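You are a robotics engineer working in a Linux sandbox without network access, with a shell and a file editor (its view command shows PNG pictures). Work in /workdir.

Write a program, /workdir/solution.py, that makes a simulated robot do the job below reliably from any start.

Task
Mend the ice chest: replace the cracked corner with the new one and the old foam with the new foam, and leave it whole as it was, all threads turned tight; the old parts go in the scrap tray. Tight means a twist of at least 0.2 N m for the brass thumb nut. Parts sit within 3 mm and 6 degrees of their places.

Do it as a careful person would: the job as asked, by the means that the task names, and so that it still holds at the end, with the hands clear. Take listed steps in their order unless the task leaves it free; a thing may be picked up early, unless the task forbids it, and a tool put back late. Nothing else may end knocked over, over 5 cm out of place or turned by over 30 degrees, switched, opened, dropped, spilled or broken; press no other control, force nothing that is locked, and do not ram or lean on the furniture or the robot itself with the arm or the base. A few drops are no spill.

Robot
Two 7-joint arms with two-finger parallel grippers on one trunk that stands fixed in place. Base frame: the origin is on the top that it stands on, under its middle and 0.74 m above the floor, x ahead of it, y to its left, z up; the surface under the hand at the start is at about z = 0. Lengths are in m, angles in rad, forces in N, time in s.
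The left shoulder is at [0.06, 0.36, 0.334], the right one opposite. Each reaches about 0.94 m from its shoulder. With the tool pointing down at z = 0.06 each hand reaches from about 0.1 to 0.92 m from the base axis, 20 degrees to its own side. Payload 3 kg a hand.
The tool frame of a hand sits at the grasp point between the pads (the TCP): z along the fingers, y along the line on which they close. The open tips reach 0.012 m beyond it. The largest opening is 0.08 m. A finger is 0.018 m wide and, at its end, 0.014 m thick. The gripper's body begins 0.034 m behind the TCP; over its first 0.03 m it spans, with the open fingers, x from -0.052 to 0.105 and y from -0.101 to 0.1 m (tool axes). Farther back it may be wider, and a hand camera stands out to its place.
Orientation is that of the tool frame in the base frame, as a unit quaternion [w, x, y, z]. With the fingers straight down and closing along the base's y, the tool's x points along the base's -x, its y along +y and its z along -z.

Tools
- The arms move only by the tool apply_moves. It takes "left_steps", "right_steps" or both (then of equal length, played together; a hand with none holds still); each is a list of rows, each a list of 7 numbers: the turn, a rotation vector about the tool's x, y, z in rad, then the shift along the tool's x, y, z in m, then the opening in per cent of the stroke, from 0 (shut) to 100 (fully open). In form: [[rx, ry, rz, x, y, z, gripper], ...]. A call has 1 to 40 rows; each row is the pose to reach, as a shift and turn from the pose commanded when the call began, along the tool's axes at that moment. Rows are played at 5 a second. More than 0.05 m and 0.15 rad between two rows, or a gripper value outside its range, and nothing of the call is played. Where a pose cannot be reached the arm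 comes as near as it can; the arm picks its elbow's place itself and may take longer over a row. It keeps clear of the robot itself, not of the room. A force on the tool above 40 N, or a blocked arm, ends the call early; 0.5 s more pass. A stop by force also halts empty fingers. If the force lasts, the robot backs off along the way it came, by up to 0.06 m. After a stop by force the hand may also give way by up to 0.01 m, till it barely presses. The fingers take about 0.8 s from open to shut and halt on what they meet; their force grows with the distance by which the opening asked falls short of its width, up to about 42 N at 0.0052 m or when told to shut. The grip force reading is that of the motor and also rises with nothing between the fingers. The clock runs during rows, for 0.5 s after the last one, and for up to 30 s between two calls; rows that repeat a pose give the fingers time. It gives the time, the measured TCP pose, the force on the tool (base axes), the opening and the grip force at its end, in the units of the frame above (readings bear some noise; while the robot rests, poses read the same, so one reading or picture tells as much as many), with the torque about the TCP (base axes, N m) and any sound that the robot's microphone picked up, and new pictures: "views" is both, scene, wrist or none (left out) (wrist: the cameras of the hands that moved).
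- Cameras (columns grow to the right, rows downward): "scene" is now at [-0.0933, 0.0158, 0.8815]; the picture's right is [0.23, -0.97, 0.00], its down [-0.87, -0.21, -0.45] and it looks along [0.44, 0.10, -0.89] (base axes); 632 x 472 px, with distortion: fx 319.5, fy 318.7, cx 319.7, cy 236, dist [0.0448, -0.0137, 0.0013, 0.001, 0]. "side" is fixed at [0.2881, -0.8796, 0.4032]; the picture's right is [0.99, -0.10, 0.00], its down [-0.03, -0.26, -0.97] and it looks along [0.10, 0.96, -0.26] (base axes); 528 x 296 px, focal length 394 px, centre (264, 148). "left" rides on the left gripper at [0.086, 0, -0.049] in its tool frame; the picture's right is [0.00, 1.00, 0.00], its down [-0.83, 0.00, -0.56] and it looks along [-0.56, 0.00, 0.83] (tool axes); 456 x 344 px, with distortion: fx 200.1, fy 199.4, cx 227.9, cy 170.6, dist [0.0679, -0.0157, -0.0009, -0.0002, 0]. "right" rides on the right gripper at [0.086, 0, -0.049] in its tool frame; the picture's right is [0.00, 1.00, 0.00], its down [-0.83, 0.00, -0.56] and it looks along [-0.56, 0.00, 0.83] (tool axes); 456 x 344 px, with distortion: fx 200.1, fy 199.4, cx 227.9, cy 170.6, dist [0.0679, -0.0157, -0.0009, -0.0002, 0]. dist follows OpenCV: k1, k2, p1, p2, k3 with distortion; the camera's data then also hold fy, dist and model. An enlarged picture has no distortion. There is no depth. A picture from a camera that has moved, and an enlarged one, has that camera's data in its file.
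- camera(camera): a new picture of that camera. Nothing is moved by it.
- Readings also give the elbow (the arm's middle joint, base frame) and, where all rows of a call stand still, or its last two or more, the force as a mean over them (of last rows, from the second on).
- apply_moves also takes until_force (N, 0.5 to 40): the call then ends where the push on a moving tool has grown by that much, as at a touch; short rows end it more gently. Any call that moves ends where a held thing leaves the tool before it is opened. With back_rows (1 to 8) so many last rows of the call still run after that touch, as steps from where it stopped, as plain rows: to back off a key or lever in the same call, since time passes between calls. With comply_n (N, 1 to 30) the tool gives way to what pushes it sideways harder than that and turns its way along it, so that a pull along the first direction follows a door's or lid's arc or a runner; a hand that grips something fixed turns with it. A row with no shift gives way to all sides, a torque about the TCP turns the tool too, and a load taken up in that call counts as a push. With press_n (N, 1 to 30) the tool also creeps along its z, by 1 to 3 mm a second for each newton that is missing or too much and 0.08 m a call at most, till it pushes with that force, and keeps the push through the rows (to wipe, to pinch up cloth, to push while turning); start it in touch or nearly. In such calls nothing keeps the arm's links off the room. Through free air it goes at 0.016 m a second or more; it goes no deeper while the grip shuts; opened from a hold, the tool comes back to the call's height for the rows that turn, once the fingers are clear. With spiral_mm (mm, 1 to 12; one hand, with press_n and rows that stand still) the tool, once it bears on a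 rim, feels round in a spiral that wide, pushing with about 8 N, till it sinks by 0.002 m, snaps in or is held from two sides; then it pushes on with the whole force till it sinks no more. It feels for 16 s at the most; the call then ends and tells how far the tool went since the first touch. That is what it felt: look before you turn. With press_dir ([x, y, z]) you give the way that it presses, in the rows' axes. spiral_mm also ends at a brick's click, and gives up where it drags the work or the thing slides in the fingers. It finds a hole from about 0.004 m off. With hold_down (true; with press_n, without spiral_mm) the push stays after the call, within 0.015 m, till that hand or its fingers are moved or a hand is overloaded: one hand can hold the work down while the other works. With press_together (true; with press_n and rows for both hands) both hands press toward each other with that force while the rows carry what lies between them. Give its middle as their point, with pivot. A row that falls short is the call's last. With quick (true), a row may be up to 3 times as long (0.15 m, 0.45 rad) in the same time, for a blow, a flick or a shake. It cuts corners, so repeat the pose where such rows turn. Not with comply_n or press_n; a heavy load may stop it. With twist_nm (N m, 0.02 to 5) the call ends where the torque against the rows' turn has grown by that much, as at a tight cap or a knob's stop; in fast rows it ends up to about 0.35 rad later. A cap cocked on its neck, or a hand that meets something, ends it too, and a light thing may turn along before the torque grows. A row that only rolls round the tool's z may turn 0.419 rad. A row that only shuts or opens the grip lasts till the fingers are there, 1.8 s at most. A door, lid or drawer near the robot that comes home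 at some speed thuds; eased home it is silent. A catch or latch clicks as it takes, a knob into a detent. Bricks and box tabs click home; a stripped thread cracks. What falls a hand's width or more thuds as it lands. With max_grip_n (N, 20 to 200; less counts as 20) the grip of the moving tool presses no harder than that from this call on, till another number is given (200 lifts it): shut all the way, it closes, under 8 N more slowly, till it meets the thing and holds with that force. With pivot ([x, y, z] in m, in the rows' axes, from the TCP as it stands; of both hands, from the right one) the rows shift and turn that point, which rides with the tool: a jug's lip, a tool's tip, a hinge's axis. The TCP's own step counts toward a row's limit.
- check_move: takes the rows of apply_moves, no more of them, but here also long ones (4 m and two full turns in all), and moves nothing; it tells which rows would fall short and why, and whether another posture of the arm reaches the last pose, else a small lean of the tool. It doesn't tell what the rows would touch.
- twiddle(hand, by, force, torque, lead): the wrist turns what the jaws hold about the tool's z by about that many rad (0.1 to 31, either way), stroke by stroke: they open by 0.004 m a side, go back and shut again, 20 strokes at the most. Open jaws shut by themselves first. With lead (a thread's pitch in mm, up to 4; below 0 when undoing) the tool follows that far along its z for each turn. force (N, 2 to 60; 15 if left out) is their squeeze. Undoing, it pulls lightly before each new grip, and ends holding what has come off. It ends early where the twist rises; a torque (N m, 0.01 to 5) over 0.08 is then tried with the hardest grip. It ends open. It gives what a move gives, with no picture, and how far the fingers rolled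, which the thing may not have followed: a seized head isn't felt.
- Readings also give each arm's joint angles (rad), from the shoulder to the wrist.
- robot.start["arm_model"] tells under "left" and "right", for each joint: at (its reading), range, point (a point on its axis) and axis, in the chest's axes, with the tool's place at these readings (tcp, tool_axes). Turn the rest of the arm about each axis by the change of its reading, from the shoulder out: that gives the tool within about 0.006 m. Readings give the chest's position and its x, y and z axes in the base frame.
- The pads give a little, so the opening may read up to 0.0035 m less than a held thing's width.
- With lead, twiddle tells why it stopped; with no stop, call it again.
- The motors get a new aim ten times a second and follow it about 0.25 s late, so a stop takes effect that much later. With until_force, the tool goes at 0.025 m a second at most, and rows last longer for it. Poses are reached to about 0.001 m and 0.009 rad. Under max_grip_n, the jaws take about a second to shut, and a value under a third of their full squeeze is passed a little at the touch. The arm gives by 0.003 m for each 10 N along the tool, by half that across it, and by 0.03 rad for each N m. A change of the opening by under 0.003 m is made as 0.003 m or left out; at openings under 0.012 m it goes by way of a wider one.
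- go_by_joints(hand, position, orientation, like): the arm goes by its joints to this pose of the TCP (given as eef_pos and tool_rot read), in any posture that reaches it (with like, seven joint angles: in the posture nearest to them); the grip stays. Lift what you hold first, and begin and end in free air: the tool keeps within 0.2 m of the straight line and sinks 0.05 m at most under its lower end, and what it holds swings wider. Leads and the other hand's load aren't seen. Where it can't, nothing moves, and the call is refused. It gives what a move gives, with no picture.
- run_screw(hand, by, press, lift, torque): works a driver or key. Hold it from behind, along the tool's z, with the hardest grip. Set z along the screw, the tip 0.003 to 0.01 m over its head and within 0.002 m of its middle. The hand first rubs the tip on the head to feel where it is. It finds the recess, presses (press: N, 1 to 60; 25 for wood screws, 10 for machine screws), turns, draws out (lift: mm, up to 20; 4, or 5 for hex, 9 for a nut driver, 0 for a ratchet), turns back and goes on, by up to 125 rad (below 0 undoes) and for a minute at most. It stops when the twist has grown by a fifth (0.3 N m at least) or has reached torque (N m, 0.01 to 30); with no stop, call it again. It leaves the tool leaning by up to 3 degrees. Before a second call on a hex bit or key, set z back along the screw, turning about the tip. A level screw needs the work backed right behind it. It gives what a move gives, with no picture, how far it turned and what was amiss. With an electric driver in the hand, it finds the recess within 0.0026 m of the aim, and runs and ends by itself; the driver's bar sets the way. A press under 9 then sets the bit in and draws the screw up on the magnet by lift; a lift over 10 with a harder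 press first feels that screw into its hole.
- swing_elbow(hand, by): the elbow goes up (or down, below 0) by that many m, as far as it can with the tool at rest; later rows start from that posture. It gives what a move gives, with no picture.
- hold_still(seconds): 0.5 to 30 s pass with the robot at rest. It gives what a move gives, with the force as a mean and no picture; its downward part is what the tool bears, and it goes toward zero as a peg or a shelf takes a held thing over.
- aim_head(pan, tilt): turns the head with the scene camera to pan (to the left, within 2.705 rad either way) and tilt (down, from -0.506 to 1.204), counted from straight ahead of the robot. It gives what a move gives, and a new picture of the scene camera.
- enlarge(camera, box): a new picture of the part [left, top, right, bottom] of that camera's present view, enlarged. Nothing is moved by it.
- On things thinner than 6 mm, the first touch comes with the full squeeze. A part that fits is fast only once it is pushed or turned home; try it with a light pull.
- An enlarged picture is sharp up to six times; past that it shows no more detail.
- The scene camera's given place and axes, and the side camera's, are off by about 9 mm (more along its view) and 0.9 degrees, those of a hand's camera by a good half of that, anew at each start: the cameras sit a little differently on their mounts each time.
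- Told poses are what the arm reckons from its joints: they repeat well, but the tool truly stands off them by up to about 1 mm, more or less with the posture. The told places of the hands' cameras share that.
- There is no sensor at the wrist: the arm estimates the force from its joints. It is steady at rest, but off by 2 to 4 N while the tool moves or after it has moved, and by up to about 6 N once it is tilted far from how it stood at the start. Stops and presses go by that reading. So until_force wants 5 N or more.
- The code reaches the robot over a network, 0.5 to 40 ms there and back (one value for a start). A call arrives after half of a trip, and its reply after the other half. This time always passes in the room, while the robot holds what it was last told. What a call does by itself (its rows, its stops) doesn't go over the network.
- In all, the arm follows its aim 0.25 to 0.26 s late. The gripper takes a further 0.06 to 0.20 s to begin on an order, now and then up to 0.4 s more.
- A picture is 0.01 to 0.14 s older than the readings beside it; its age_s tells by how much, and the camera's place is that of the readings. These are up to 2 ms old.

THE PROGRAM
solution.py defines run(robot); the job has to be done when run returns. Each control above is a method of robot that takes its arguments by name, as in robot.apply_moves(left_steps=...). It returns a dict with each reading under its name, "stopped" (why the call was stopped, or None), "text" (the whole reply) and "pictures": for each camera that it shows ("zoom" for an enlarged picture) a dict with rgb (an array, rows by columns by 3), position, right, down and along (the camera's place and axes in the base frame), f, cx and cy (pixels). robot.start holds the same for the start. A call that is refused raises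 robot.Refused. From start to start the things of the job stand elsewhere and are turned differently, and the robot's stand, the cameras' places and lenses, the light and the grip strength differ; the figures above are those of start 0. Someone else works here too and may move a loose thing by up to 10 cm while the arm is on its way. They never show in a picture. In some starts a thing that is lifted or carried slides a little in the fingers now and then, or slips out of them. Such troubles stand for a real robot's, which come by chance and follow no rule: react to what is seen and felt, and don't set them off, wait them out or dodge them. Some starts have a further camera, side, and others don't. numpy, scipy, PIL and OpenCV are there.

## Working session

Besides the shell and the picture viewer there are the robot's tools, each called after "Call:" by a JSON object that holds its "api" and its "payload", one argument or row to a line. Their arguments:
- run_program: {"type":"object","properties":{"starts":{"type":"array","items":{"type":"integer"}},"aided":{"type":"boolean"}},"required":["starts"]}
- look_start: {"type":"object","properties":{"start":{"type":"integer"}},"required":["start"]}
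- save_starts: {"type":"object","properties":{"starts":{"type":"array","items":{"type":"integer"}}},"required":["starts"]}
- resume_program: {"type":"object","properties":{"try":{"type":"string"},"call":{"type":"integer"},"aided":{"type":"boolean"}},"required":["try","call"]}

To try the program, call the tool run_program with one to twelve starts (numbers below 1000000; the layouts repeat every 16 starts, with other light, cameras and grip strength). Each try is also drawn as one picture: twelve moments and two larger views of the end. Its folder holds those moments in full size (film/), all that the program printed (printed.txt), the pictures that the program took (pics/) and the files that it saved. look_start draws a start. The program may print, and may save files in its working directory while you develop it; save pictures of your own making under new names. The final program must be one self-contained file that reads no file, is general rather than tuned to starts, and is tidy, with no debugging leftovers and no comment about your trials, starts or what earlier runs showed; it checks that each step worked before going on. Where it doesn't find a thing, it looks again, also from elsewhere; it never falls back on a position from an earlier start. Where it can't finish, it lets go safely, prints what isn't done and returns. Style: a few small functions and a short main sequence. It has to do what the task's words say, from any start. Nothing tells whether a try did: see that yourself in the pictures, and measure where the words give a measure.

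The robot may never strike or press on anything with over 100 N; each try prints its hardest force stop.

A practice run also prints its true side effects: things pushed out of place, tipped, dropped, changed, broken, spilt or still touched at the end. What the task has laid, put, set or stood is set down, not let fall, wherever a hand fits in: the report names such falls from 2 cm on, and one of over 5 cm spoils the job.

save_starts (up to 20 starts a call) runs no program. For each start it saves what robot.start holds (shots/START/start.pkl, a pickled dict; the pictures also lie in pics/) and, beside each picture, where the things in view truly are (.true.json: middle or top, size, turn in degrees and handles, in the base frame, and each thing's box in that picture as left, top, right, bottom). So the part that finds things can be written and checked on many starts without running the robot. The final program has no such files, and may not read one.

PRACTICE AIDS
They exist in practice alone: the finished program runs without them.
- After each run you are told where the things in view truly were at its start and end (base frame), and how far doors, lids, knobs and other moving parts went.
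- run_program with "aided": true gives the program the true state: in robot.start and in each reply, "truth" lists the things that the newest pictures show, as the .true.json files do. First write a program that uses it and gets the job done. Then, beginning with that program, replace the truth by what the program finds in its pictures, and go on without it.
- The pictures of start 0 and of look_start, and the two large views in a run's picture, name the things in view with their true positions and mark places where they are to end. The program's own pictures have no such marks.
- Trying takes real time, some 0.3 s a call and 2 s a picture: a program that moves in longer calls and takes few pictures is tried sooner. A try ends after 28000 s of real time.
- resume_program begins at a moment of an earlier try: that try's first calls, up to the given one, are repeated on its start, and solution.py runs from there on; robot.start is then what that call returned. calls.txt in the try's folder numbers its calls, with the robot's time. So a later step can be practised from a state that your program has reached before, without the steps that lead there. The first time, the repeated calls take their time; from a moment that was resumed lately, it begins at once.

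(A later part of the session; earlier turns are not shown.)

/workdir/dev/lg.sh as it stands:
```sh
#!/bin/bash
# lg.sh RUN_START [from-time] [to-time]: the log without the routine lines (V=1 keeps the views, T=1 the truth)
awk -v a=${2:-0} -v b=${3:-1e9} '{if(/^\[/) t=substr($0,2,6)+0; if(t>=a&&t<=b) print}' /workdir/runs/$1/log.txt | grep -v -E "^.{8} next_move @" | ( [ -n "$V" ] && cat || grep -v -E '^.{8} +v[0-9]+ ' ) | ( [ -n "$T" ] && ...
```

```bash
cd /workdir && T=1 dev/lg.sh 013_start180 | grep -v -E "truth (brass|clamp|foam|corner|scrap|stand|lid|leaflet)" | head -150 | cut -c1-200
```

```text
[ 1.1] truth ice chest 0.279 0.24 0.089 -98.0 0
[ 1.1] truth new corner 0.195 -0.016 0.016 -69.0 22
[ 1.1] truth new foam 0.222 -0.167 0.028 -20.0 0
[ 1.1] truth cracked corner 0.218 0.152 0.152 -98.0 0
[ 1.1] truth chest leaflet 0.639 -0.096 0.133 -90.0 0
[ 1.1] find !!!! ice chest None
[ 14.8] truth short foam block 0.475 -0.515 0.015 0.0 0
[ 20.4] spot -> True ice chest head (301.0,235.5,0.0) y-98.3 l0.0 cpu17
[ 20.4] spot -> True scrap tray head (482.5,-155.1,0.0) y90.9 l0.0 cpu6
[ 20.4] spot -> True stand head (351.9,-148.1,0.0) y-90.6 l0.0 cpu7
[ 20.4] spot -> True new foam head (239.2,-179.0,0.0) y-19.8 l0.0 
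[ 20.4] spot -> True new corner head (213.8,131.8,163.1) y-98.5 l1.9 
[ 79.3] calibrate -> right True [4.4202 1.1807 2.6149] [ 0.1954 -0.4708 0.6465] chest (282.3,239.9,0.0) y-98.2 l0.0 cpu5
[ 79.3] move ==== thumb nut from (215.6,205.1,164.0) y-98.2 l0.0 | chest: (43.9,-61.1,164.0) y0.0 l0.0
[ 79.3] plan -> right src (215.6,205.1,178.5) y111.8 l0.0 roll -0.1 dst (251.9,239.2,166.5) y111.8 l0.0 seat (5.0,-30.0,152.0) y0.0 l0.0 
[ 91.2] truth cracked corner 0.218 0.151 0.152 -98.0 0
[ 164.7] truth cracked corner 0.219 0.151 0.152 -98.0 0
[ 164.7] #56 twiddle -31 None -15.9 7 [0.2164, 0.2045, 0.1813] [0.34, -0.37, -0.38] 0.0381
[ 239.6] truth ice chest 0.279 0.239 0.089 -98.0 0
[ 239.6] truth cracked corner 0.219 0.15 0.152 -98.0 0
[ 239.6] #57 twiddle -31 None -15.708 6 [0.2162, 0.2033, 0.1841] [0.19, -0.52, -0.14] 0.0378
[ 270.8] #58 twiddle -31 it has come off its thread and is still held -6.283 3 [0.2163, 0.2028, 0.1898] [0.35, -0.14, 0.06] 0.0238
[ 270.8] take -> True width 0.0238 at (216.3,202.8,189.8) y-57.1 l0.8 
[ 270.8] low_way -> 33 poses, top 0.201 
[ 279.0] grip_seen -> width 0.0238 slid [-1. -0.2 0.4] turn [ 0. -1.2 0. ] 
[ 282.5] lower -> True off [-0.2891 -0.1046 0.0452] 
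[ 285.1] put -> None (251.4,237.5,152.0) y-99.2 l0.4 | chest: (5.4,-30.5,152.0) y-1.3 l0.4 
[ 285.1] move ==== thumb nut from (268.9,133.4,164.0) y-97.9 l0.0 | chest: (106.1,1.1,164.0) y0.0 l0.0
[ 285.1] plan -> right src (268.9,133.4,178.5) y112.1 l0.0 roll 0.0 dst (311.4,229.6,166.5) y112.1 l0.0 seat (5.0,30.0,152.0) y0.0 l0.0 
[ 292.7] truth ice chest 0.279 0.239 0.089 -97.0 0
[ 292.7] truth cracked corner 0.219 0.15 0.152 -97.0 0
[ 365.5] truth ice chest 0.279 0.238 0.089 -98.0 0
[ 365.5] truth cracked corner 0.218 0.149 0.152 -98.0 0
[ 365.5] #74 twiddle -31 None -15.725 7 [0.269, 0.1328, 0.1809] [0.19, -0.45, -0.1] 0.0381
[ 439.7] truth ice chest 0.278 0.237 0.089 -98.0 0
[ 439.7] truth cracked corner 0.218 0.148 0.152 -98.0 0
[ 439.7] #75 twiddle -31 None -15.708 6 [0.2683, 0.1309, 0.1833] [0.14, -0.41, 0.05] 0.0381
[ 484.1] truth cracked corner 0.217 0.148 0.152 -98.0 0
[ 484.1] #76 twiddle -31 it has come off its thread and is still held -9.425 4 [0.2678, 0.1315, 0.1891] [0.2, -0.17, -0.13] 0.0238
[ 484.1] take -> True width 0.0238 at (267.8,131.5,189.1) y-68.7 l0.6 
[ 484.1] low_way -> 31 poses, top 0.210 
[ 491.8] grip_seen -> width 0.0238 slid [-1.4 -0.2 -0.4] turn [-0.1 -0.6 -0. ] 
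[ 495.2] lower -> True off [-0.6016 -0.0821 -0.1473] 
[ 497.7] put -> None (309.6,227.4,151.9) y-98.0 l0.2 | chest: (4.8,29.8,151.9) y0.2 l0.2 
[ 497.7] move ==== clamp bar from (240.5,166.5,155.0) y-53.2 l0.0 | chest: (75.0,-30.0,155.0) y45.0 l0.0
[ 497.7] plan -> right src (257.2,144.1,168.5) y126.8 l0.0 roll 0.2 dst (315.0,277.0,165.5) y171.8 l0.0 seat (-45.0,0.0,152.0) y90.0 l0.0 
[ 504.2] take -> True width 0.0151 at (257.8,144.3,168.5) y126.7 l0.3 
[ 504.2] low_way -> 10 poses, top 0.209 
[ 507.2] grip_seen -> width 0.0151 slid [ 0.9 -0.1 -0.7] turn [-0. 0.7 -0.2] 
[ 510.7] lower -> True off [-0.2722 -0.0439 0.9808] 
[ 513.4] put -> None (287.4,281.3,153.0) y-8.3 l0.1 | chest: (-45.1,-0.2,153.0) y89.7 l0.1 
[ 513.4] move ==== cracked corner from (201.1,136.3,152.0) y-98.0 l0.0 | chest: (110.5,-65.5,152.0) y0.0 l0.0
[ 513.4] plan -> none 
[ 513.4] plan -> right loose src (213.9,114.1,174.0) y120.0 l0.0 roll 0.1 dst (440.7,-126.4,52.0) y83.9 l0.0 seat (50.0,19.7,30.0) y135.0 l0.0 
[ 523.6] truth ice chest 0.275 0.243 0.089 -100.0 0
[ 523.6] truth cracked corner 0.205 0.16 0.155 -100.0 5
[ 525.4] truth cracked corner 0.21 0.158 0.152 -98.0 0
[ 526.7] take -> False width 0.0692 at (214.2,114.3,243.9) y120.1 l0.4 
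[ 526.7] plan -> none 
[ 526.7] plan -> right loose src (214.5,114.3,181.0) y120.0 l0.0 roll 0.1 dst (440.7,-126.4,59.0) y83.7 l0.0 seat (50.0,19.7,30.0) y135.0 l0.0 
[ 529.6] find !!!! cracked corner [0.2174 0.1483 0.1515]
[ 529.6] spot -> True cracked corner right (194.0,147.5,152.0) y-97.7 l0.0 
[ 535.4] truth ice chest 0.273 0.25 0.089 -102.0 0
[ 535.4] truth cracked corner 0.199 0.17 0.156 -102.0 7
[ 537.1] truth cracked corner 0.204 0.168 0.152 -100.0 0
[ 538.4] truth cracked corner 0.204 0.167 0.152 -100.0 0
[ 538.4] take -> False width 0.0694 at (206.9,125.3,251.5) y120.3 l0.1 
[ 538.4] plan -> none 
[ 538.4] plan -> right loose src (206.8,125.3,181.0) y120.0 l0.0 roll 0.0 dst (440.6,-126.4,59.0) y83.5 l0.0 seat (50.0,19.7,30.0) y135.0 l0.0 
[ 541.4] find !!!! cracked corner [0.2097 0.1594 0.1515]
[ 541.4] spot -> True cracked corner right (187.3,157.1,152.0) y-100.1 l0.0 
[ 547.2] truth ice chest 0.27 0.256 0.089 -105.0 0
[ 547.2] truth cracked corner 0.193 0.18 0.156 -104.0 7
[ 548.9] truth cracked corner 0.198 0.176 0.152 -101.0 0
[ 550.2] take -> False width 0.0694 at (198.6,134.1,250.8) y117.2 l0.2 
[ 550.2] plan -> none 
[ 550.2] plan -> right loose src (200.1,134.9,174.0) y120.0 l0.0 roll 0.0 dst (429.7,-103.8,52.0) y41.0 l0.0 seat (63.9,13.9,30.0) y90.0 l0.0 
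[ 553.0] find !!!! cracked corner [0.2034 0.1683 0.1515]
[ 553.0] spot -> True cracked corner right (181.7,166.1,152.0) y-101.2 l0.0 
[ 558.8] truth ice chest 0.268 0.264 0.089 -107.0 0
[ 558.8] truth cracked corner 0.189 0.189 0.155 -106.0 6
[ 560.5] truth ice chest 0.269 0.264 0.089 -107.0 0
[ 560.5] truth cracked corner 0.194 0.187 0.152 -104.0 0
[ 561.8] take -> False width 0.0678 at (194.7,143.5,244.3) y119.1 l0.3 
[ 561.8] plan -> none 
[ 561.8] plan -> right loose src (194.5,143.9,181.0) y120.0 l0.0 roll -0.0 dst (430.0,-104.1,59.0) y42.1 l0.0 seat (63.9,13.9,30.0) y90.0 l0.0 
[ 564.5] find !!!! cracked corner [0.198 0.177 0.1515]
[ 564.5] spot -> True cracked corner right (176.9,178.0,152.0) y-104.1 l0.0 
[ 570.4] truth ice chest 0.267 0.273 0.089 -109.0 0
[ 570.4] truth cracked corner 0.185 0.201 0.154 -109.0 3
[ 572.1] truth ice chest 0.268 0.273 0.089 -109.0 0
[ 572.1] truth cracked corner 0.189 0.2 0.152 -107.0 0
[ 573.2] take -> False width 0.0683 at (188.8,155.0,250.8) y117.1 l0.0 
[ 573.2] plan -> none 
[ 573.2] plan -> right loose src (189.7,155.9,174.0) y120.0 l0.0 roll -0.0 dst (430.9,-105.1,52.0) y44.9 l0.0 seat (63.9,13.9,30.0) y90.0 l0.0 
[ 575.9] find !!!! cracked corner [0.1938 0.1882 0.1515]
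[ 575.9] spot -> True cracked corner right (172.2,191.4,152.0) y-106.9 l0.0 
[ 581.6] truth ice chest 0.267 0.282 0.089 -112.0 0
[ 581.6] truth cracked corner 0.182 0.214 0.155 -111.0 4
[ 583.3] truth ice chest 0.268 0.283 0.089 -111.0 0
[ 583.3] truth cracked corner 0.187 0.212 0.152 -107.0 0
[ 584.6] take -> False width 0.07 at (184.3,168.1,243.9) y117.1 l0.0 
[ 584.6] plan -> none 
[ 584.6] plan -> right loose src (185.0,169.2,174.0) y120.0 l0.0 roll -0.0 dst (431.8,-105.9,52.0) y47.7 l0.0 seat (63.9,13.9,30.0) y90.0 l0.0 
[ 587.3] find !!!! cracked corner [0.1896 0.2007 0.1515]
[ 587.3] spot -> True cracked corner right (169.9,204.3,152.0) y-107.5 l0.0 
[ 587.3] take -> False width 0.0731 at (184.6,169.3,244.1) y119.8 l0.1 
[ 587.3] plan -> none 
[ 587.3] plan -> right loose src (192.0,217.1,174.0) y-150.0 l0.0 roll 1.5 dst (464.3,-106.6,52.0) y93.4 l0.0 seat (69.7,0.0,30.0) y45.0 l0.0 
[ 599.1] truth cracked corner 0.172 0.204 0.161 -111.0 1
[ 600.8] truth cracked corner 0.186 0.21 0.152 -111.0 0
[ 602.1] take -> False width 0.0717 at (192.8,216.7,246.1) y-149.5 l0.3 
[ 602.1] plan -> none 
[ 602.1] plan -> right loose src (192.7,216.3,176.0) y-150.0 l0.0 roll 1.5 dst (464.1,-106.6,52.0) y92.8 l0.4 seat (69.7,0.0,30.0) y45.0 l0.0 
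[ 609.9] truth ice chest 0.267 0.282 0.089 -111.0 0
[ 609.9] truth cracked corner 0.17 0.204 0.161 -110.0 0
[ 611.6] truth cracked corner 0.184 0.209 0.152 -112.0 1
[ 612.9] take -> False width 0.0717 at (191.2,213.9,245.9) y-154.7 l0.2 
[ 612.9] plan -> none 
[ 612.9] plan -> right loose src (180.8,180.5,183.0) y120.0 l0.0 roll -0.0 dst (433.4,-107.3,59.2) y52.2 l0.4 seat (63.9,13.9,30.0) y90.0 l0.0 
[ 623.7] truth ice chest 0.265 0.29 0.089 -114.0 0
[ 623.7] truth cracked corner 0.178 0.225 0.154 -112.0 3
[ 625.4] truth cracked corner 0.18 0.223 0.152 -113.0 0
[ 626.8] take -> False width 0.0767 at (178.3,178.1,253.0) y119.5 l0.3 
[ 626.8] plan -> none 
[ 626.8] plan -> right loose src (172.4,175.8,176.0) y105.0 l0.0 roll -0.3 dst (440.1,-126.3,52.3) y82.4 l0.4 seat (50.0,19.7,30.0) y135.0 l0.0 
[ 630.3] find !!!! cracked corner [0.1839 0.2084 0.1534]
[ 630.3] spot -> False cracked corner right None cpu12
[ 645.6] spot -> True cracked corner right (163.9,214.1,152.0) y-111.7 l0.0 
[ 645.6] take -> False width 0.0697 at (177.9,219.6,329.9) y54.8 l0.1 cpu13
[ 645.6] plan -> none 
[ 645.6] plan -> right loose src (176.7,191.9,174.0) y120.0 l0.0 roll -0.1 dst (433.4,-107.3,52.0) y52.6 l0.0 seat (63.9,13.9,30.0) y90.0 l0.0 
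[ 656.4] truth ice chest 0.263 0.299 0.089 -117.0 0
[ 656.4] truth cracked corner 0.174 0.237 0.153 -115.0 2
[ 658.1] truth cracked corner 0.175 0.235 0.152 -116.0 0
[ 659.4] take -> False width 0.0776 at (173.3,191.9,244.9) y118.7 l0.4 
[ 659.4] plan -> none 
[ 659.4] plan -> right loose src (174.9,192.5,182.8) y120.0 l0.0 roll -0.1 dst (434.0,-107.9,59.1) y53.9 l0.8 seat (63.9,13.9,30.0) y90.0 l0.0 
[ 662.1] find !!!! cracked corner [0.1806 0.222 0.1531]
[ 662.1] spot -> False cracked corner right None cpu12
[ 677.8] spot -> False cracked corner right None cpu16
[ 677.8] check right hand would fall short: row 2, 3 (row 2: the arm would meet the other arm; short by 0.038 m and 0.559 rad; no clear posture reaches the last pose from
[ 677.8] check right hand would fall short: row 2 (row 2: the arm would meet the other arm; short by 0.077 m and 0.07 rad; no clear posture reaches the last pose from her
[ 677.8] check right hand would fall short: row 5, 6, 7, 8 (row 5: the arm would meet the other arm; short by 0.005 m and 0.262 rad; no clear posture reaches the last pos
[ 677.8] check right hand would fall short: row 3, 4 (row 3: the arm would meet the other arm; short by 0.013 m and 0.209 rad; no clear posture reaches the last pose from
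[ 677.8] check right hand would fall short: row 4, 5, 6 (row 4: the arm would meet the other arm; short by 0.007 m and 0.227 rad; no clear posture reaches the last pose f
[ 695.4] truth old foam 0.158 0.229 0.144 -116.0 0
[ 695.4] spot -> True cracked corner right (157.4,228.6,152.0) y-116.3 l0.0 
[ 702.5] truth ice chest 0.262 0.307 0.089 -119.0 0
[ 702.5] truth cracked corner 0.17 0.251 0.153 -116.0 2
```

```bash
cd /workdir && for s in $(seq 176 187); do echo == $s; grep -E "spot -> .* (new corner|new foam) head" runs/013_start$s/log.txt | head -3 | cut -c1-150; grep -m1 "truth new corner" runs/013_start$s/log.txt; done
```

```text
== 176
[  21.2] spot -> True new foam head (223.3,143.5,-8.9) y152.6 l0.8 
[  21.2] spot -> True new corner head (139.2,-23.7,24.0) y-8.6 l22.5 
[   1.2]    truth new corner 0.127 -0.001 0.016 -6.0 22
== 177
[  20.7] spot -> True new foam head (429.2,185.8,-10.8) y120.8 l2.8 
[  20.7] spot -> True new corner head (203.9,-228.4,6.7) y99.7 l23.2 cpu28
[   1.1]    truth new corner 0.18 -0.26 0.016 101.0 22
== 178
[  20.7] spot -> True new foam head (217.5,-99.4,0.0) y21.4 l0.0 
[  20.7] spot -> True new corner head (379.0,6.4,167.0) y-29.4 l1.4 
[   1.1]    truth new corner 0.343 -0.177 0.039 -90.0 0
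== 179
[  20.7] spot -> True new foam head (192.6,-135.0,-12.3) y142.6 l0.7 
[  20.7] spot -> True new corner head (324.9,-185.7,39.0) y-89.3 l0.0 cpu29
[   1.1]    truth new corner 0.344 -0.176 0.039 -90.0 0
== 180
[  20.4] spot -> True new foam head (239.2,-179.0,0.0) y-19.8 l0.0 
[  20.4] spot -> True new corner head (213.8,131.8,163.1) y-98.5 l1.9 
[   1.1]    truth new corner 0.195 -0.016 0.016 -69.0 22
== 181
[  20.0] spot -> True new foam head (252.7,-99.2,0.0) y100.7 l0.0 
[  20.0] spot -> True new corner head (331.6,-91.6,39.0) y-89.1 l0.0 cpu15
[   1.1]    truth new corner 0.343 -0.077 0.039 -90.0 0
== 182
[  20.5] spot -> True new foam head (218.2,-148.7,-12.0) y-89.1 l0.7 
[  20.5] spot -> True new corner head (330.7,-182.7,39.0) y-89.2 l0.0 cpu25
[   1.1]    truth new corner 0.343 -0.177 0.039 -90.0 0
== 183
[  21.4] spot -> True new foam head (282.7,-15.4,0.0) y-176.4 l0.0 
[  21.4] spot -> True new corner head (231.2,117.1,161.5) y-104.1 l1.1 
[   1.2]    truth new corner 0.119 -0.073 0.016 41.0 22
== 184
[  19.3] spot -> True new foam head (465.7,9.6,3.5) y-30.4 l1.0 
[  19.3] spot -> True new corner head (188.2,-192.2,37.7) y115.9 l21.8 cpu29
[   1.1]    truth new corner 0.187 -0.191 0.016 117.0 22
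== 185
[  20.4] spot -> True new foam head (229.9,-92.4,11.3) y-135.0 l0.9 
[  20.4] spot -> True new corner head (284.2,89.8,163.4) y-69.6 l1.2 
[   1.2]    truth new corner 0.343 -0.027 0.039 -90.0 0
== 186
[  19.1] spot -> True new foam head (437.8,146.5,-18.5) y147.7 l0.3 
[  19.1] spot -> True new corner head (316.6,59.4,16.9) y73.8 l21.7 cpu26
[   1.2]    truth new corner 0.312 0.055 0.016 76.0 22
== 187
[  21.4] spot -> True new foam head (151.1,-93.1,3.9) y-56.3 l1.1 
[  21.4] spot -> True new corner head (317.1,-202.4,53.4) y-89.9 l0.8 cpu28
[   1.1]    truth new corner 0.343 -0.177 0.039 -90.0 0
```

```bash
cd /workdir && for s in 178 185; do echo "=========== $s"; T=1 dev/lg.sh 013_start$s | grep -v -E "truth (short|foam|corner|scrap|stand|lid|leaflet|chest leaf)|low_way|twiddle -31 None" | head -75 | cut -c1-170; done
```

```text
=========== 178
[ 1.1] truth ice chest 0.314 0.116 0.089 -29.0 0
[ 1.1] truth new corner 0.343 -0.177 0.039 -90.0 0
[ 1.1] truth new foam 0.214 -0.098 0.028 112.0 0
[ 1.1] truth clamp bar 0.367 0.056 0.16 16.0 0
[ 1.1] truth brass thumb nut 0.325 0.044 0.17 -29.0 0
[ 1.1] truth brass thumb nut 0.41 0.068 0.17 -29.0 0
[ 1.1] truth cracked corner 0.376 0.027 0.152 -29.0 0
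[ 1.1] find !!!! ice chest None
[ 20.7] spot -> True ice chest head (324.2,120.2,0.0) y-29.7 l0.0 cpu15
[ 20.7] spot -> True scrap tray head (467.0,-224.8,-0.0) y-90.7 l0.0 cpu4
[ 20.7] spot -> True stand head (335.9,-240.8,0.0) y-91.1 l0.0 cpu11
[ 20.7] spot -> True new foam head (217.5,-99.4,0.0) y21.4 l0.0 
[ 20.7] spot -> True new corner head (379.0,6.4,167.0) y-29.4 l1.4 
[ 80.0] calibrate -> right True [3.1857 3.0938 3.5407] [-0.2583 0.2641 0.6102] chest (317.0,118.8,0.0) y-29.2 l0.0 cpu5
[ 80.0] move ==== thumb nut from (325.6,44.1,164.0) y-29.2 l0.0 | chest: (43.9,-61.1,164.0) y-0.0 l0.0
[ 80.0] plan -> right src (325.6,44.1,178.5) y-179.2 l0.0 roll 1.4 dst (306.8,90.2,166.5) y120.8 l0.0 seat (5.0,-30.0,152.0) y-60.0 l0.0 
[ 90.1] truth ice chest 0.314 0.115 0.089 -29.0 0
[ 90.1] truth clamp bar 0.367 0.056 0.159 16.0 0
[ 161.7] truth ice chest 0.314 0.112 0.089 -29.0 0
[ 161.7] truth clamp bar 0.367 0.052 0.16 16.0 0
[ 161.7] truth brass thumb nut 0.324 0.04 0.172 73.0 0
[ 161.7] truth brass thumb nut 0.409 0.064 0.17 -29.0 0
[ 161.7] truth cracked corner 0.375 0.023 0.152 -29.0 0
[ 236.2] truth ice chest 0.315 0.111 0.089 -30.0 0
[ 236.2] truth clamp bar 0.367 0.051 0.16 15.0 0
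[ 236.2] truth brass thumb nut 0.325 0.039 0.175 -118.0 0
[ 236.2] truth brass thumb nut 0.409 0.062 0.17 -29.0 0
[ 236.2] truth cracked corner 0.375 0.021 0.152 -29.0 0
[ 280.6] truth brass thumb nut 0.325 0.039 0.181 43.0 1
[ 280.6] truth cracked corner 0.375 0.021 0.152 -30.0 0
[ 280.6] #59 twiddle -31 it has come off its thread and is still held -9.076 4 [0.3246, 0.0389, 0.1909] [-0.01, 0.17, 0.08] 0.0238
[ 280.6] take -> True width 0.0238 at (324.6,38.9,190.9) y-111.6 l0.3 
[ 285.2] truth brass thumb nut 0.309 0.085 0.181 -58.0 1
[ 286.5] truth brass thumb nut 0.306 0.091 0.182 -70.0 0
[ 286.5] grip_seen -> width 0.0236 slid [-1.7 0. 1.9] turn [ 0. -1.2 0. ] 
[ 288.3] truth brass thumb nut 0.307 0.085 0.184 -71.0 0
[ 290.3] truth brass thumb nut 0.308 0.084 0.158 -71.0 1
[ 290.3] lower -> True off [ 0.5361 0.4177 -0.3634] 
[ 291.6] truth brass thumb nut 0.308 0.084 0.158 -71.0 0
[ 292.9] put -> None (307.9,83.9,151.6) y-89.9 l0.4 | chest: (6.8,-30.4,151.6) y-60.1 l0.4 
[ 292.9] move ==== thumb nut from (409.7,62.0,164.0) y-29.8 l0.0 | chest: (106.1,1.1,164.0) y0.0 l0.0
[ 292.9] plan -> right src (409.7,62.0,178.5) y90.2 l0.0 roll -0.1 dst (336.4,137.3,166.5) y120.2 l0.0 seat (5.0,30.0,152.0) y30.0 l0.0 
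[ 301.0] truth ice chest 0.315 0.111 0.089 -29.0 0
[ 301.0] truth clamp bar 0.367 0.051 0.16 16.0 0
[ 301.0] truth brass thumb nut 0.41 0.063 0.17 -29.0 0
[ 375.1] truth ice chest 0.314 0.11 0.089 -30.0 0
[ 375.1] truth clamp bar 0.366 0.049 0.16 15.0 0
[ 375.1] truth brass thumb nut 0.308 0.083 0.158 -71.0 0
[ 375.1] truth brass thumb nut 0.409 0.061 0.172 162.0 0
[ 375.1] truth cracked corner 0.374 0.02 0.152 -30.0 0
[ 450.1] truth ice chest 0.314 0.109 0.089 -30.0 0
[ 450.1] truth clamp bar 0.366 0.048 0.16 15.0 0
[ 450.1] truth brass thumb nut 0.307 0.082 0.158 -72.0 0
[ 450.1] truth brass thumb nut 0.408 0.059 0.175 -26.0 0
[ 450.1] truth cracked corner 0.374 0.019 0.152 -30.0 0
[ 481.2] truth ice chest 0.314 0.108 0.089 -30.0 0
[ 481.2] truth brass thumb nut 0.408 0.059 0.181 -15.0 0
[ 481.2] truth cracked corner 0.373 0.018 0.152 -30.0 0
[ 481.2] #77 twiddle -31 it has come off its thread and is still held -6.458 3 [0.408, 0.0581, 0.1881] [-0.05, 0.07, 0.05] 0.024
[ 481.2] take -> True width 0.024 at (408.0,58.1,188.1) y-78.8 l0.6 
[ 485.9] truth brass thumb nut 0.358 0.117 0.184 -133.0 0
[ 488.2] truth brass thumb nut 0.336 0.137 0.185 -176.0 1
[ 488.2] grip_seen -> width 0.024 slid [-1. 0. -1.1] turn [ 0.1 -0.3 0. ] 
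[ 489.9] truth brass thumb nut 0.337 0.133 0.183 -178.0 1
[ 491.8] truth brass thumb nut 0.337 0.133 0.158 -168.0 1
[ 491.8] lower -> True off [-0.7509 0.3878 -0.1435] 
[ 493.1] truth brass thumb nut 0.337 0.133 0.158 -168.0 0
[ 494.2] put -> None (336.9,133.1,151.9) y-1.3 l0.3 | chest: (6.0,29.6,151.9) y29.7 l0.3 
[ 494.2] move ==== clamp bar from (365.4,46.5,155.0) y14.0 l0.0 | chest: (75.0,-30.0,155.0) y45.0 l0.0
[ 494.2] plan -> right src (392.5,53.2,168.5) y14.0 l0.0 roll -1.4 dst (292.4,158.0,165.5) y59.0 l0.0 seat (-45.0,0.0,152.0) y90.0 l0.0 
[ 503.8] truth clamp bar 0.366 0.047 0.16 14.0 0
[ 503.8] take -> True width 0.0151 at (393.2,54.2,168.9) y14.5 l0.3 
[ 506.8] truth clamp bar 0.278 0.133 0.178 59.0 4
[ 506.8] grip_seen -> width 0.0151 slid [-0.6 0.2 2.9] turn [ 0. -3.7 0.2] 
[ 508.4] truth clamp bar 0.277 0.134 0.182 60.0 1
=========== 185
[ 1.2] truth ice chest 0.311 0.23 0.089 -69.0 0
[ 1.2] truth new corner 0.343 -0.027 0.039 -90.0 0
[ 1.2] truth new foam 0.24 -0.074 0.028 136.0 0
[ 1.2] truth clamp bar 0.314 0.151 0.16 -24.0 0
[ 1.2] truth brass thumb nut 0.273 0.169 0.17 -69.0 0
[ 1.2] truth brass thumb nut 0.354 0.133 0.17 -69.0 0
[ 1.2] truth cracked corner 0.301 0.123 0.152 -69.0 0
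[ 1.2] find !!!! ice chest None
[ 15.1] truth long foam block 0.475 -0.575 0.015 0.0 0
[ 20.4] spot -> True ice chest head (312.5,219.7,0.0) y-69.3 l0.0 cpu13
[ 20.4] spot -> True scrap tray head (463.0,-113.9,0.0) y90.0 l0.0 
[ 20.4] spot -> True stand head (327.7,-106.1,0.0) y-90.2 l0.0 cpu8
[ 20.4] truth old foam 0.294 0.106 0.144 -69.0 0
[ 20.4] spot -> True new foam head (229.9,-92.4,11.3) y-135.0 l0.9 
[ 20.4] spot -> True new corner head (284.2,89.8,163.4) y-69.6 l1.2 
[ 72.2] calibrate -> right True [-3.4892 2.8547 -1.5921] [-0.2297 0.0862 0.1694] chest (315.4,231.8,0.0) y-68.9 l0.0 cpu5
[ 72.2] move ==== thumb nut from (274.2,168.9,164.0) y-68.9 l0.0 | chest: (43.9,-61.1,164.0) y0.0 l0.0
[ 72.2] plan -> right src (274.2,168.9,178.5) y141.1 l0.0 roll 0.5 dst (289.2,216.4,166.5) y111.1 l0.0 seat (5.0,-30.0,152.0) y-30.0 l0.0 
[ 83.9] truth clamp bar 0.314 0.151 0.159 -24.0 0
[ 159.3] truth ice chest 0.311 0.229 0.089 -69.0 0
[ 159.3] truth clamp bar 0.313 0.149 0.16 -24.0 0
[ 159.3] truth brass thumb nut 0.273 0.167 0.172 82.0 0
[ 159.3] truth brass thumb nut 0.354 0.132 0.17 -69.0 0
[ 159.3] truth cracked corner 0.301 0.122 0.152 -69.0 0
[ 234.2] truth ice chest 0.311 0.228 0.089 -69.0 0
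[ 234.2] truth brass thumb nut 0.273 0.167 0.175 -98.0 0
[ 234.2] truth brass thumb nut 0.353 0.131 0.17 -69.0 0
[ 234.2] truth cracked corner 0.301 0.121 0.152 -69.0 0
[ 279.9] truth brass thumb nut 0.272 0.167 0.181 81.0 0
[ 279.9] #54 twiddle -31 it has come off its thread and is still held -9.425 4 [0.2729, 0.1664, 0.1886] [0.17, -0.02, -0.09] 0.0241
[ 279.9] take -> True width 0.0241 at (272.9,166.4,188.6) y-67.7 l0.5 
[ 284.6] truth brass thumb nut 0.283 0.199 0.193 -37.0 0
[ 287.5] truth brass thumb nut 0.289 0.216 0.184 -100.0 1
[ 287.5] grip_seen -> width 0.0239 slid [-1.2 0.3 -0.3] turn [0.1 0.1 0. ] 
[ 289.1] truth brass thumb nut 0.289 0.213 0.184 -100.0 0
[ 291.0] truth brass thumb nut 0.289 0.213 0.158 -99.0 1
[ 291.0] lower -> True off [-0.3806 0.0109 -0.3154] 
[ 292.4] truth brass thumb nut 0.289 0.213 0.158 -99.0 0
[ 293.7] put -> None (288.7,213.8,151.7) y-98.7 l0.3 | chest: (5.0,-30.0,151.7) y-30.5 l0.3 
[ 293.7] move ==== thumb nut from (355.1,131.5,164.0) y-68.2 l0.0 | chest: (106.1,1.1,164.0) y0.0 l0.0
[ 293.7] plan -> right src (355.1,131.5,178.5) y81.8 l0.0 roll -0.4 dst (344.4,236.1,166.5) y111.8 l0.0 seat (5.0,30.0,152.0) y30.0 l0.0 
[ 301.6] truth ice chest 0.31 0.228 0.089 -69.0 0
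[ 301.6] truth brass thumb nut 0.288 0.213 0.158 -99.0 0
[ 375.9] truth clamp bar 0.312 0.148 0.16 -24.0 0
[ 375.9] truth brass thumb nut 0.352 0.13 0.173 132.0 0
[ 375.9] truth cracked corner 0.3 0.12 0.152 -69.0 0
[ 438.8] truth ice chest 0.31 0.227 0.089 -69.0 0
[ 438.8] truth clamp bar 0.312 0.147 0.16 -24.0 0
[ 438.8] truth brass thumb nut 0.288 0.212 0.158 -99.0 0
[ 438.8] truth brass thumb nut 0.352 0.129 0.175 132.0 0
[ 438.8] truth cracked corner 0.299 0.12 0.152 -69.0 0
[ 485.3] truth ice chest 0.309 0.226 0.089 -70.0 0
[ 485.3] truth clamp bar 0.311 0.147 0.16 -24.0 0
[ 485.3] truth brass thumb nut 0.287 0.211 0.158 -100.0 0
[ 485.3] truth brass thumb nut 0.351 0.128 0.182 -47.0 0
[ 485.3] truth cracked corner 0.298 0.119 0.152 -69.0 0
[ 485.3] #72 twiddle -31 it has come off its thread and is still held -9.425 4 [0.352, 0.1278, 0.1905] [0.06, -0.06, -0.03] 0.0239
[ 485.3] take -> True width 0.0239 at (352.0,127.8,190.5) y-77.2 l0.4 
[ 490.0] truth brass thumb nut 0.348 0.201 0.182 -163.0 0
[ 492.7] truth brass thumb nut 0.344 0.236 0.182 142.0 0
[ 492.7] grip_seen -> width 0.0239 slid [-0.7 0.3 0.9] turn [-0.1 -0.2 -0. ] 
[ 494.3] truth brass thumb nut 0.343 0.233 0.184 140.0 1
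[ 496.3] truth brass thumb nut 0.343 0.233 0.158 140.0 1
[ 496.3] lower -> True off [-0.3537 -0.2707 -0.2723] 
[ 497.6] truth brass thumb nut 0.343 0.233 0.158 140.0 0
[ 498.9] put -> None (343.4,233.5,151.7) y-39.8 l0.3 | chest: (4.9,30.3,151.7) y29.5 l0.3 
[ 498.9] move ==== clamp bar from (311.7,146.7,155.0) y-24.3 l0.0 | chest: (75.0,-30.0,155.0) y45.0 l0.0
[ 498.9] plan -> none 
[ 498.9] plan -> right loose src (311.7,146.7,168.0) y90.0 l0.0 roll -0.3 dst (297.4,269.5,165.0) y135.0 l0.0 seat (-45.0,0.0,152.0) y90.0 l0.0 
[ 505.1] truth clamp bar 0.311 0.147 0.16 -25.0 0
[ 506.8] truth ice chest 0.384 0.172 0.089 -136.0 0
[ 506.8] truth clamp bar 0.312 0.14 0.161 -90.0 1
[ 506.8] truth brass thumb nut 0.361 0.186 0.158 -166.0 0
[ 506.8] truth brass thumb nut 0.403 0.144 0.158 74.0 0
[ 506.8] truth cracked corner 0.278 0.133 0.153 -145.0 4
```

```bash
cd /workdir && T=1 dev/lg.sh 013_start186 | grep -v -E "truth (short|foam|corner|scrap|stand|lid|leaflet|chest leaf|clamp|cracked)|low_way|twiddle -31 None|check " | head -75 | cut -c1-190; grep -c "check " runs/013_start186/log.txt;  grep "check " runs/013_start186/log.txt | sed -n '1,3p;40,42p;100,102p' | cut -c1-220
```

```text
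[ 1.2] truth ice chest 0.293 0.342 0.089 -94.0 0
[ 1.2] truth new corner 0.312 0.055 0.016 76.0 22
[ 1.2] truth new foam 0.445 0.149 0.028 -32.0 0
[ 1.2] truth brass thumb nut 0.232 0.303 0.17 -94.0 0
[ 1.2] truth brass thumb nut 0.29 0.236 0.17 -94.0 0
[ 1.2] find !!!! ice chest None
[ 13.7] truth long foam block 0.475 -0.575 0.015 0.0 0
[ 19.1] spot -> True ice chest head (280.3,332.5,0.0) y-94.0 l0.0 cpu15
[ 19.1] spot -> True scrap tray head (443.2,-106.7,0.0) y90.5 l0.0 cpu4
[ 19.1] spot -> True stand head (317.9,-87.3,0.0) y-89.5 l0.0 cpu9
[ 19.1] spot -> True new foam head (437.8,146.5,-18.5) y147.7 l0.3 
[ 19.1] spot -> True new corner head (316.6,59.4,16.9) y73.8 l21.7 cpu26
[ 100.3] calibrate -> right True [ 0.356 -2.1879 7.7485] [-0.1105 0.602 0.0574] chest (295.8,342.2,0.0) y-94.4 l0.0 cpu4
[ 100.3] move ==== thumb nut from (231.5,303.1,164.0) y-94.4 l0.0 | chest: (43.9,-61.1,164.0) y0.0 l0.0
[ 100.3] plan -> right src (231.5,303.1,178.5) y145.6 l0.0 roll 0.4 dst (265.5,339.5,166.5) y115.6 l0.0 seat (5.0,-30.0,152.0) y-30.0 l0.0 
[ 182.6] truth brass thumb nut 0.232 0.302 0.172 57.0 0
[ 256.0] truth brass thumb nut 0.232 0.302 0.175 -118.0 0
[ 256.0] truth brass thumb nut 0.289 0.236 0.17 -94.0 0
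[ 300.3] truth ice chest 0.292 0.342 0.089 -94.0 0
[ 300.3] truth brass thumb nut 0.232 0.302 0.181 63.0 1
[ 300.3] truth brass thumb nut 0.289 0.235 0.17 -94.0 0
[ 300.3] #65 twiddle -31 it has come off its thread and is still held -9.425 4 [0.2316, 0.3021, 0.1975] [0.02, 0.05, 0.15] 0.0232
[ 300.3] take -> True width 0.0232 at (231.6,302.1,197.5) y-65.9 l0.7 
[ 301.4] truth brass thumb nut 0.232 0.301 0.221 63.0 1
[ 301.4] #66 apply_moves [0.2319, 0.3019, 0.2369] [2.8, 1.0, -0.1] [right hand out of reach, approached as far as the arm can: row 2 (row 2: the arm would meet the other 
[ 301.4] grip_seen -> width 0.0232 slid [0.5 0.5 6.7] turn [0.1 0.4 0. ] 
[ 302.5] #68 apply_moves [0.2316, 0.3018, 0.2369] [2.7, 1.5, -0.2] [right hand out of reach, approached as far as the arm can: row 1 (row 1: the arm would meet the other 
[ 302.5] grip_seen -> width 0.0232 slid [ 0.1 0. -0.1] turn [-0. 0. -0.] 
[ 303.4] #70 apply_moves [0.2316, 0.3018, 0.2368] [2.7, 1.6, -0.2] [right hand out of reach, approached as far as the arm can: row 1 (row 1: the arm would meet the other 
[ 303.4] grip_seen -> width 0.0232 slid [ 0. 0. -0.] turn [ 0. 0.1 -0. ] 
[ 304.3] #72 apply_moves [0.2316, 0.3018, 0.2369] [2.7, 1.6, -0.1] [right hand out of reach, approached as far as the arm can: row 1 (row 1: the arm would meet the other 
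[ 304.3] grip_seen -> width 0.0232 slid [-0.2 -0. 0.1] turn [-0. -0.1 -0. ] 
[ 305.0] #74 apply_moves [0.2316, 0.3018, 0.2369] [2.7, 1.6, -0.2] [right hand out of reach, approached as far as the arm can: row 1 (row 1: the arm would meet the other 
[ 307.3] truth brass thumb nut 0.231 0.302 0.182 63.0 1
[ 308.6] truth brass thumb nut 0.232 0.302 0.176 63.0 0
[ 309.6] #77 apply_moves [0.2314, 0.3022, 0.2365] [0.9, 0.6, -0.3] [right hand out of reach, approached as far as the arm can: row 2 (row 2: the arm would meet the other 
[ 309.6] put -> None (231.3,302.7,170.7) y53.9 l0.6 | chest: (44.2,-61.2,170.7) y148.2 l0.6 
[ 309.6] plan -> none 
[ 312.3] #159 apply_moves [0.2315, 0.3021, 0.2373] [1.7, 0.9, -1.2] [right hand out of reach, approached as far as the arm can: row 1 (row 1: the arm would meet the other
[ 335.1] plan -> left loose src (240.2,297.5,186.4) y-30.0 l22.9 roll 0.6 dst (274.7,334.6,167.6) y-28.4 l23.2 seat (5.0,-30.0,152.0) y150.0 l0.0 
[ 351.8] calibrate -> left True [ 3.187 -3.6428 3.0959] [ 0.2583 -0.0342 0.5515] chest (297.4,342.4,0.0) y-94.3 l0.0 
[ 362.2] truth ice chest 0.293 0.343 0.089 -94.0 0
[ 362.2] truth brass thumb nut 0.232 0.303 0.176 64.0 0
[ 362.2] truth brass thumb nut 0.289 0.237 0.17 -94.0 0
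[ 375.8] truth ice chest 0.28 0.334 0.089 -94.0 0
[ 375.8] truth brass thumb nut 0.22 0.294 0.176 36.0 0
[ 375.8] truth brass thumb nut 0.278 0.228 0.17 -94.0 0
[ 375.8] #188 twiddle -31 it turns too hard, or the strokes slip, at about 0.36 N m -0.297 2 [0.2442, 0.3003, 0.186] [0.06, 0.21, 0.0] 0.0371
[ 376.9] #189 twiddle -31 the jaws are shut, and hold nothing 0.0 0 [0.2442, 0.3003, 0.186] [0.06, 0.22, -0.01] 0.0
[ 377.7] #190 twiddle -31 the jaws are shut, and hold nothing 0.0 0 [0.2442, 0.3003, 0.186] [0.06, 0.22, 0.0] 0.0
[ 378.5] #191 twiddle -31 the jaws are shut, and hold nothing 0.0 0 [0.2442, 0.3003, 0.186] [0.06, 0.22, -0.01] 0.0
[ 379.3] #192 twiddle -31 the jaws are shut, and hold nothing 0.0 0 [0.2442, 0.3003, 0.186] [0.06, 0.22, 0.0] 0.0
[ 380.1] #193 twiddle -31 the jaws are shut, and hold nothing 0.0 0 [0.2442, 0.3003, 0.186] [0.06, 0.21, -0.01] 0.0
[ 382.9] take -> False width 0.0371 at (254.5,294.9,254.5) y20.0 l21.4 
[ 403.5] plan -> right src (232.7,302.4,185.2) y145.7 l0.6 roll 0.4 dst (267.1,339.6,166.5) y115.7 l0.0 seat (5.0,-30.0,152.0) y120.0 l0.0 
[ 407.2] find !!!! thumb nut [0.2328 0.3025 0.1767]
[ 407.2] find !!!! ice chest [0.2974 0.3424 0.142 ]
[ 407.2] spot -> True ice chest right (283.7,334.0,0.0) y-94.0 l0.0 cpu5
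[ 407.2] spot -> True thumb nut right (219.5,294.4,170.0) y-91.9 l0.0 
[ 407.2] take -> False width 0.0371 at (231.1,302.0,255.0) y145.5 l0.6 cpu6
[ 407.2] plan -> right src (219.5,294.4,184.5) y118.1 l0.0 roll -0.1 dst (253.5,331.0,166.5) y116.0 l0.0 seat (5.0,-30.0,152.0) y0.0 l0.0 
[ 428.8] truth brass thumb nut 0.22 0.294 0.181 -153.0 1
[ 428.8] #220 twiddle -31 it has come off its thread and is still held -2.967 2 [0.2195, 0.2944, 0.19] [0.03, 0.38, 0.0] 0.0238
[ 428.8] take -> True width 0.0238 at (219.5,294.4,190.0) y-69.8 l0.3 
[ 430.1] truth brass thumb nut 0.248 0.321 0.158 39.0 180
[ 430.1] #221 apply_moves STOP row 3: the held thing left the tool [0.2192, 0.2947, 0.2332] [0.5, 1.0, -1.1] [right hand out of reach, approached as far as the arm can: r
[ 430.1] find !!!! thumb nut [0.2192 0.2947 0.2332]
[ 430.1] spot -> True thumb nut right (272.6,235.5,170.0) y-93.5 l0.0 
[ 430.1] put -> None (272.6,235.5,170.0) y-93.5 l0.0 | chest: (98.9,-4.4,170.0) y0.3 l0.0 
[ 430.1] plan -> none 
[ 430.1] plan -> none 
[ 430.1] plan -> none 
[ 430.1] plan -> none 
[ 436.8] #286 apply_moves [0.2192, 0.2946, 0.233] [0.5, 1.0, -1.0] [right hand out of reach, approached as far as the arm can: row 1 (row 1: the arm would meet the other 
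[ 450.6] END
140
[ 309.6]    check right hand would fall short: row 1, 2, 3, 4, 5, 6, 7, 8, 9, 10, 11 (row 1: the arm would meet the other arm; short by 0.012 m and 0.0 rad; another posture of the arm reac
[ 309.6]    check right hand would fall short: row 1, 2, 3, 4, 5, 6, 7, 8, 9, 10, 11 (row 1: the arm would meet the other arm; short by 0.012 m and 0.0 rad; another posture of the arm reac
[ 309.6]    check right hand would fall short: row 1, 2, 3, 4, 5, 6, 7, 8, 9, 10, 11, 12 (row 1: the arm would meet the other arm; short by 0.012 m and 0.0 rad; another posture of the arm 
[ 309.6]    check right hand would fall short: row 1, 2, 3, 4, 5, 6, 7, 8, 9, 10, 11, 12 (row 1: the arm would meet the other arm; short by 0.012 m and 0.0 rad; another posture of the arm 
[ 309.6]    check right hand would fall short: row 1, 2, 3, 4, 5, 6, 7, 8, 9, 10, 11 (row 1: the arm would meet the other arm; short by 0.012 m and 0.0 rad; another posture of the arm reac
[ 309.6]    check right hand would fall short: row 1, 2, 3, 4, 5, 6, 7, 8, 9, 10, 11 (row 1: the arm would meet the other arm; short by 0.012 m and 0.0 rad; another posture of the arm reac
[ 430.1]    check right hand would fall short: row 1, 2, 3, 4, 5, 6, 7, 8, 9, 10, 11, 12, 13, 14, 15, 16 (row 1: the arm would meet the other arm; short by 0.017 m and 0.0 rad; no clear po
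[ 430.1]    check right hand would fall short: row 1, 2, 6, 7 (row 1: the arm would meet the other arm; short by 0.017 m and 0.0 rad; another posture of the arm reaches the last pose)
[ 430.1]    check right hand would fall short: row 1, 2, 6, 7 (row 1: the arm would meet the other arm; short by 0.017 m and 0.0 rad; another posture of the arm reaches the last pose)
```

```bash
cd /workdir && T=1 V=1 dev/lg.sh 013_start182 500 640 | grep -v -E "truth (short|foam|stand|lid|leaflet|chest leaf|clamp|brass)|low_way|twiddle -31 None|check " | head -60 | cut -c1-190
```

```text
[ 524.0] truth ice chest 0.32 0.174 0.089 -46.0 0
[ 524.0] truth cracked corner 0.354 0.072 0.152 -46.0 0
[ 524.0] #85 twiddle -31 it has come off its thread and is still held -12.566 5 [0.3978, 0.1019, 0.1888] [0.12, -0.25, -0.18] 0.0238
[ 524.0] take -> True width 0.0238 at (397.8,101.9,188.8) y-85.4 l0.5 
[ 531.4] v31 NUT cr 0.89 sh 0.89 len 0.140 tint 0.51 (348.1,197.6,177.4) y-45.7 l0.4
[ 531.4] grip_seen -> width 0.0238 slid [-0.9 0.1 -0.6] turn [-0.2 -0.3 0. ] 
[ 531.4] v32 WHOLE cr 0.88 sh 0.88 len 1.015 tint 0.51 (323.4,176.8,0.0) y-45.8 l0.0
[ 531.4] v32 WHOLE cr 0.90 sh 0.90 len 1.041 tint 0.51 (322.8,177.1,-0.6) y-45.8 l0.1
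[ 534.9] lower -> True off [ 0.19 0.379 -0.0945] 
[ 537.6] v33 NUT cr 0.93 sh 0.93 len 0.148 tint 0.16 (349.3,193.9,151.9) y-46.0 l0.3
[ 537.6] put -> None (349.3,193.9,151.9) y-46.0 l0.3 | chest: (5.8,30.5,151.9) y-0.2 l0.3 
[ 537.6] move ==== clamp bar from (354.1,102.1,155.0) y-0.8 l0.0 | chest: (75.0,-30.0,155.0) y45.0 l0.0
[ 537.6] plan -> right src (326.1,102.5,168.5) y179.2 l0.0 roll 1.3 dst (312.1,228.5,165.5) y44.2 l0.0 seat (-45.0,0.0,152.0) y-90.0 l0.0 
[ 541.5] v34 BAR cr 0.88 sh 0.88 len 0.285 tint 0.62 (354.1,102.4,155.0) y-0.9 l0.0
[ 541.5] v34 BAR cr 0.90 sh 0.90 len 0.400 tint 0.64 (354.6,102.1,155.8) y-1.0 l1.8
[ 546.1] take -> True width 0.0149 at (326.4,102.6,169.1) y179.3 l0.2 
[ 552.6] v35 BAR cr 0.90 sh 0.90 len 0.266 tint 0.22 (292.2,209.0,177.3) y-136.1 l0.1
[ 552.6] grip_seen -> width 0.0149 slid [-0. 0.1 0.3] turn [0.1 0.1 0.4] 
[ 552.6] v36 WHOLE cr 0.89 sh 0.89 len 0.790 tint 0.34 (322.9,176.2,0.0) y-45.8 l0.0
[ 552.6] v36 WHOLE cr 0.91 sh 0.91 len 0.811 tint 0.34 (322.8,176.6,-0.3) y-45.5 l0.3
[ 556.0] lower -> True off [-0.2845 -0.3043 0.29 ] 
[ 558.7] v37 BAR cr 0.89 sh 0.89 len 0.300 tint 0.54 (291.7,209.1,152.3) y-135.5 l0.1
[ 558.7] v37 BAR cr 0.92 sh 0.92 len 0.417 tint 0.57 (291.4,209.1,152.4) y-135.5 l1.6
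[ 558.7] put -> None (291.7,209.1,152.3) y-135.5 l0.1 | chest: (-45.3,0.5,152.3) y-89.7 l0.1 
[ 558.7] move ==== cracked corner from (352.9,51.3,152.0) y-45.8 l0.0 | chest: (110.5,-65.5,152.0) y-0.0 l0.0
[ 558.7] plan -> right src (352.9,51.3,171.0) y134.2 l0.0 roll 0.6 dst (449.1,-155.8,49.0) y44.1 l0.0 seat (-50.0,-19.7,30.0) y-45.0 l0.0 
[ 564.1] v38 CORNER cr 0.87 sh 0.87 len 0.311 tint 0.68 (353.3,52.1,152.0) y-45.9 l0.0
[ 564.1] v38 CORNER cr 0.89 sh 0.89 len 0.317 tint 0.68 (353.7,52.4,151.9) y-45.7 l1.5
[ 568.7] truth cracked corner 0.353 0.071 0.152 -46.0 0
[ 568.7] take -> True width 0.0488 at (353.0,52.0,170.8) y133.8 l0.0 
[ 570.1] truth cracked corner 0.351 0.071 0.152 -44.0 0
[ 570.1] #116 apply_moves STOP row 5: the held thing left the tool [0.3749, 0.0251, 0.2353] [-3.3, -0.5, -1.5]
[ 570.1] v39 CORNER cr 0.27 sh 0.47 len 0.119 tint 0.30 (375.3,26.6,216.7) y-58.6 l4.0
[ 570.1] grip_seen -> width 0.0063 UNSEEN 
[ 574.2] find !!!! cracked corner [ 0.4489 -0.1568 0.0885]
[ 574.2] v40 CORNER cr 0.00 sh 0.00 len 0.000 tint 0.00 (352.9,51.3,152.0) y-45.8 l0.0
[ 574.2] v41 CORNER cr 0.27 sh 0.30 len 0.183 tint 0.25 (572.6,-179.9,36.7) y115.4 l90.0
[ 574.2] v42 CORNER cr 0.26 sh 0.36 len 0.148 tint 0.36 (601.6,-260.5,24.5) y64.8 l90.0
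[ 574.2] v42 CORNER cr 0.39 sh 0.43 len 0.184 tint 0.32 (606.5,-260.0,21.7) y62.1 l78.5
[ 574.2] v42 CORNER cr 0.52 sh 0.68 len 0.157 tint 0.34 (571.4,-261.1,35.5) y-128.0 l96.2
[ 574.2] v43 CORNER cr 0.18 sh 0.29 len 0.126 tint 0.50 (581.7,-122.0,24.5) y33.6 l90.0
[ 574.2] v43 CORNER cr 0.36 sh 0.40 len 0.186 tint 0.48 (582.7,-122.5,26.4) y25.6 l91.7
[ 574.2] v43 CORNER cr 0.71 sh 0.96 len 0.151 tint 0.38 (561.7,-110.5,36.0) y-105.5 l80.0
[ 574.2] v44 CORNER cr 0.21 sh 0.56 len 0.077 tint 0.50 (666.0,84.8,24.5) y124.0 l90.0
[ 574.2] v44 CORNER cr 0.63 sh 0.94 len 0.137 tint 0.51 (663.3,74.7,27.9) y128.5 l71.4
[ 574.2] v45 CORNER cr 0.05 sh 0.52 len 0.031 tint 0.07 (327.4,-210.4,25.0) y90.0 l180.0
[ 574.2] v46 CORNER cr 0.00 sh 0.00 len 0.000 tint 0.00 (327.1,-198.1,25.0) y0.0 l180.0
[ 574.2] v47 CORNER cr 0.07 sh 0.48 len 0.108 tint 0.03 (365.8,-243.9,32.7) y-58.4 l90.0
[ 574.2] v47 CORNER cr 0.08 sh 0.53 len 0.111 tint 0.03 (365.5,-242.3,34.2) y-60.2 l95.7
[ 574.2] spot -> False cracked corner right None cpu26
[ 605.8] v48 CORNER cr 0.84 sh 0.84 len 0.295 tint 0.59 (351.3,52.1,152.0) y-43.9 l0.0
[ 605.8] spot -> True cracked corner right (351.3,52.1,152.0) y-43.9 l0.0 
[ 605.8] put -> None (351.3,52.1,152.0) y-43.9 l0.0 | chest: (108.8,-66.1,152.0) y1.9 l0.0 cpu26
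[ 605.8] plan -> right src (351.3,52.1,171.0) y136.1 l0.0 roll 0.6 dst (449.1,-155.8,49.0) y44.1 l0.0 seat (-50.0,-19.7,30.0) y-45.0 l0.0 
[ 610.2] v49 CORNER cr 0.85 sh 0.85 len 0.321 tint 0.65 (351.2,51.9,152.0) y-44.0 l0.0
[ 615.2] truth cracked corner 0.35 0.071 0.152 -44.0 0
[ 615.2] take -> True width 0.0488 at (351.1,50.9,171.3) y136.3 l0.2 
[ 616.9] truth cracked corner 0.444 -0.16 0.042 -40.0 53
[ 616.9] #138 apply_moves STOP row 6: the held thing left the tool [0.3828, 0.0069, 0.2345] [-1.1, 0.0, -0.6]
[ 616.9] truth cracked corner 0.45 -0.173 0.036 -48.0 47
```

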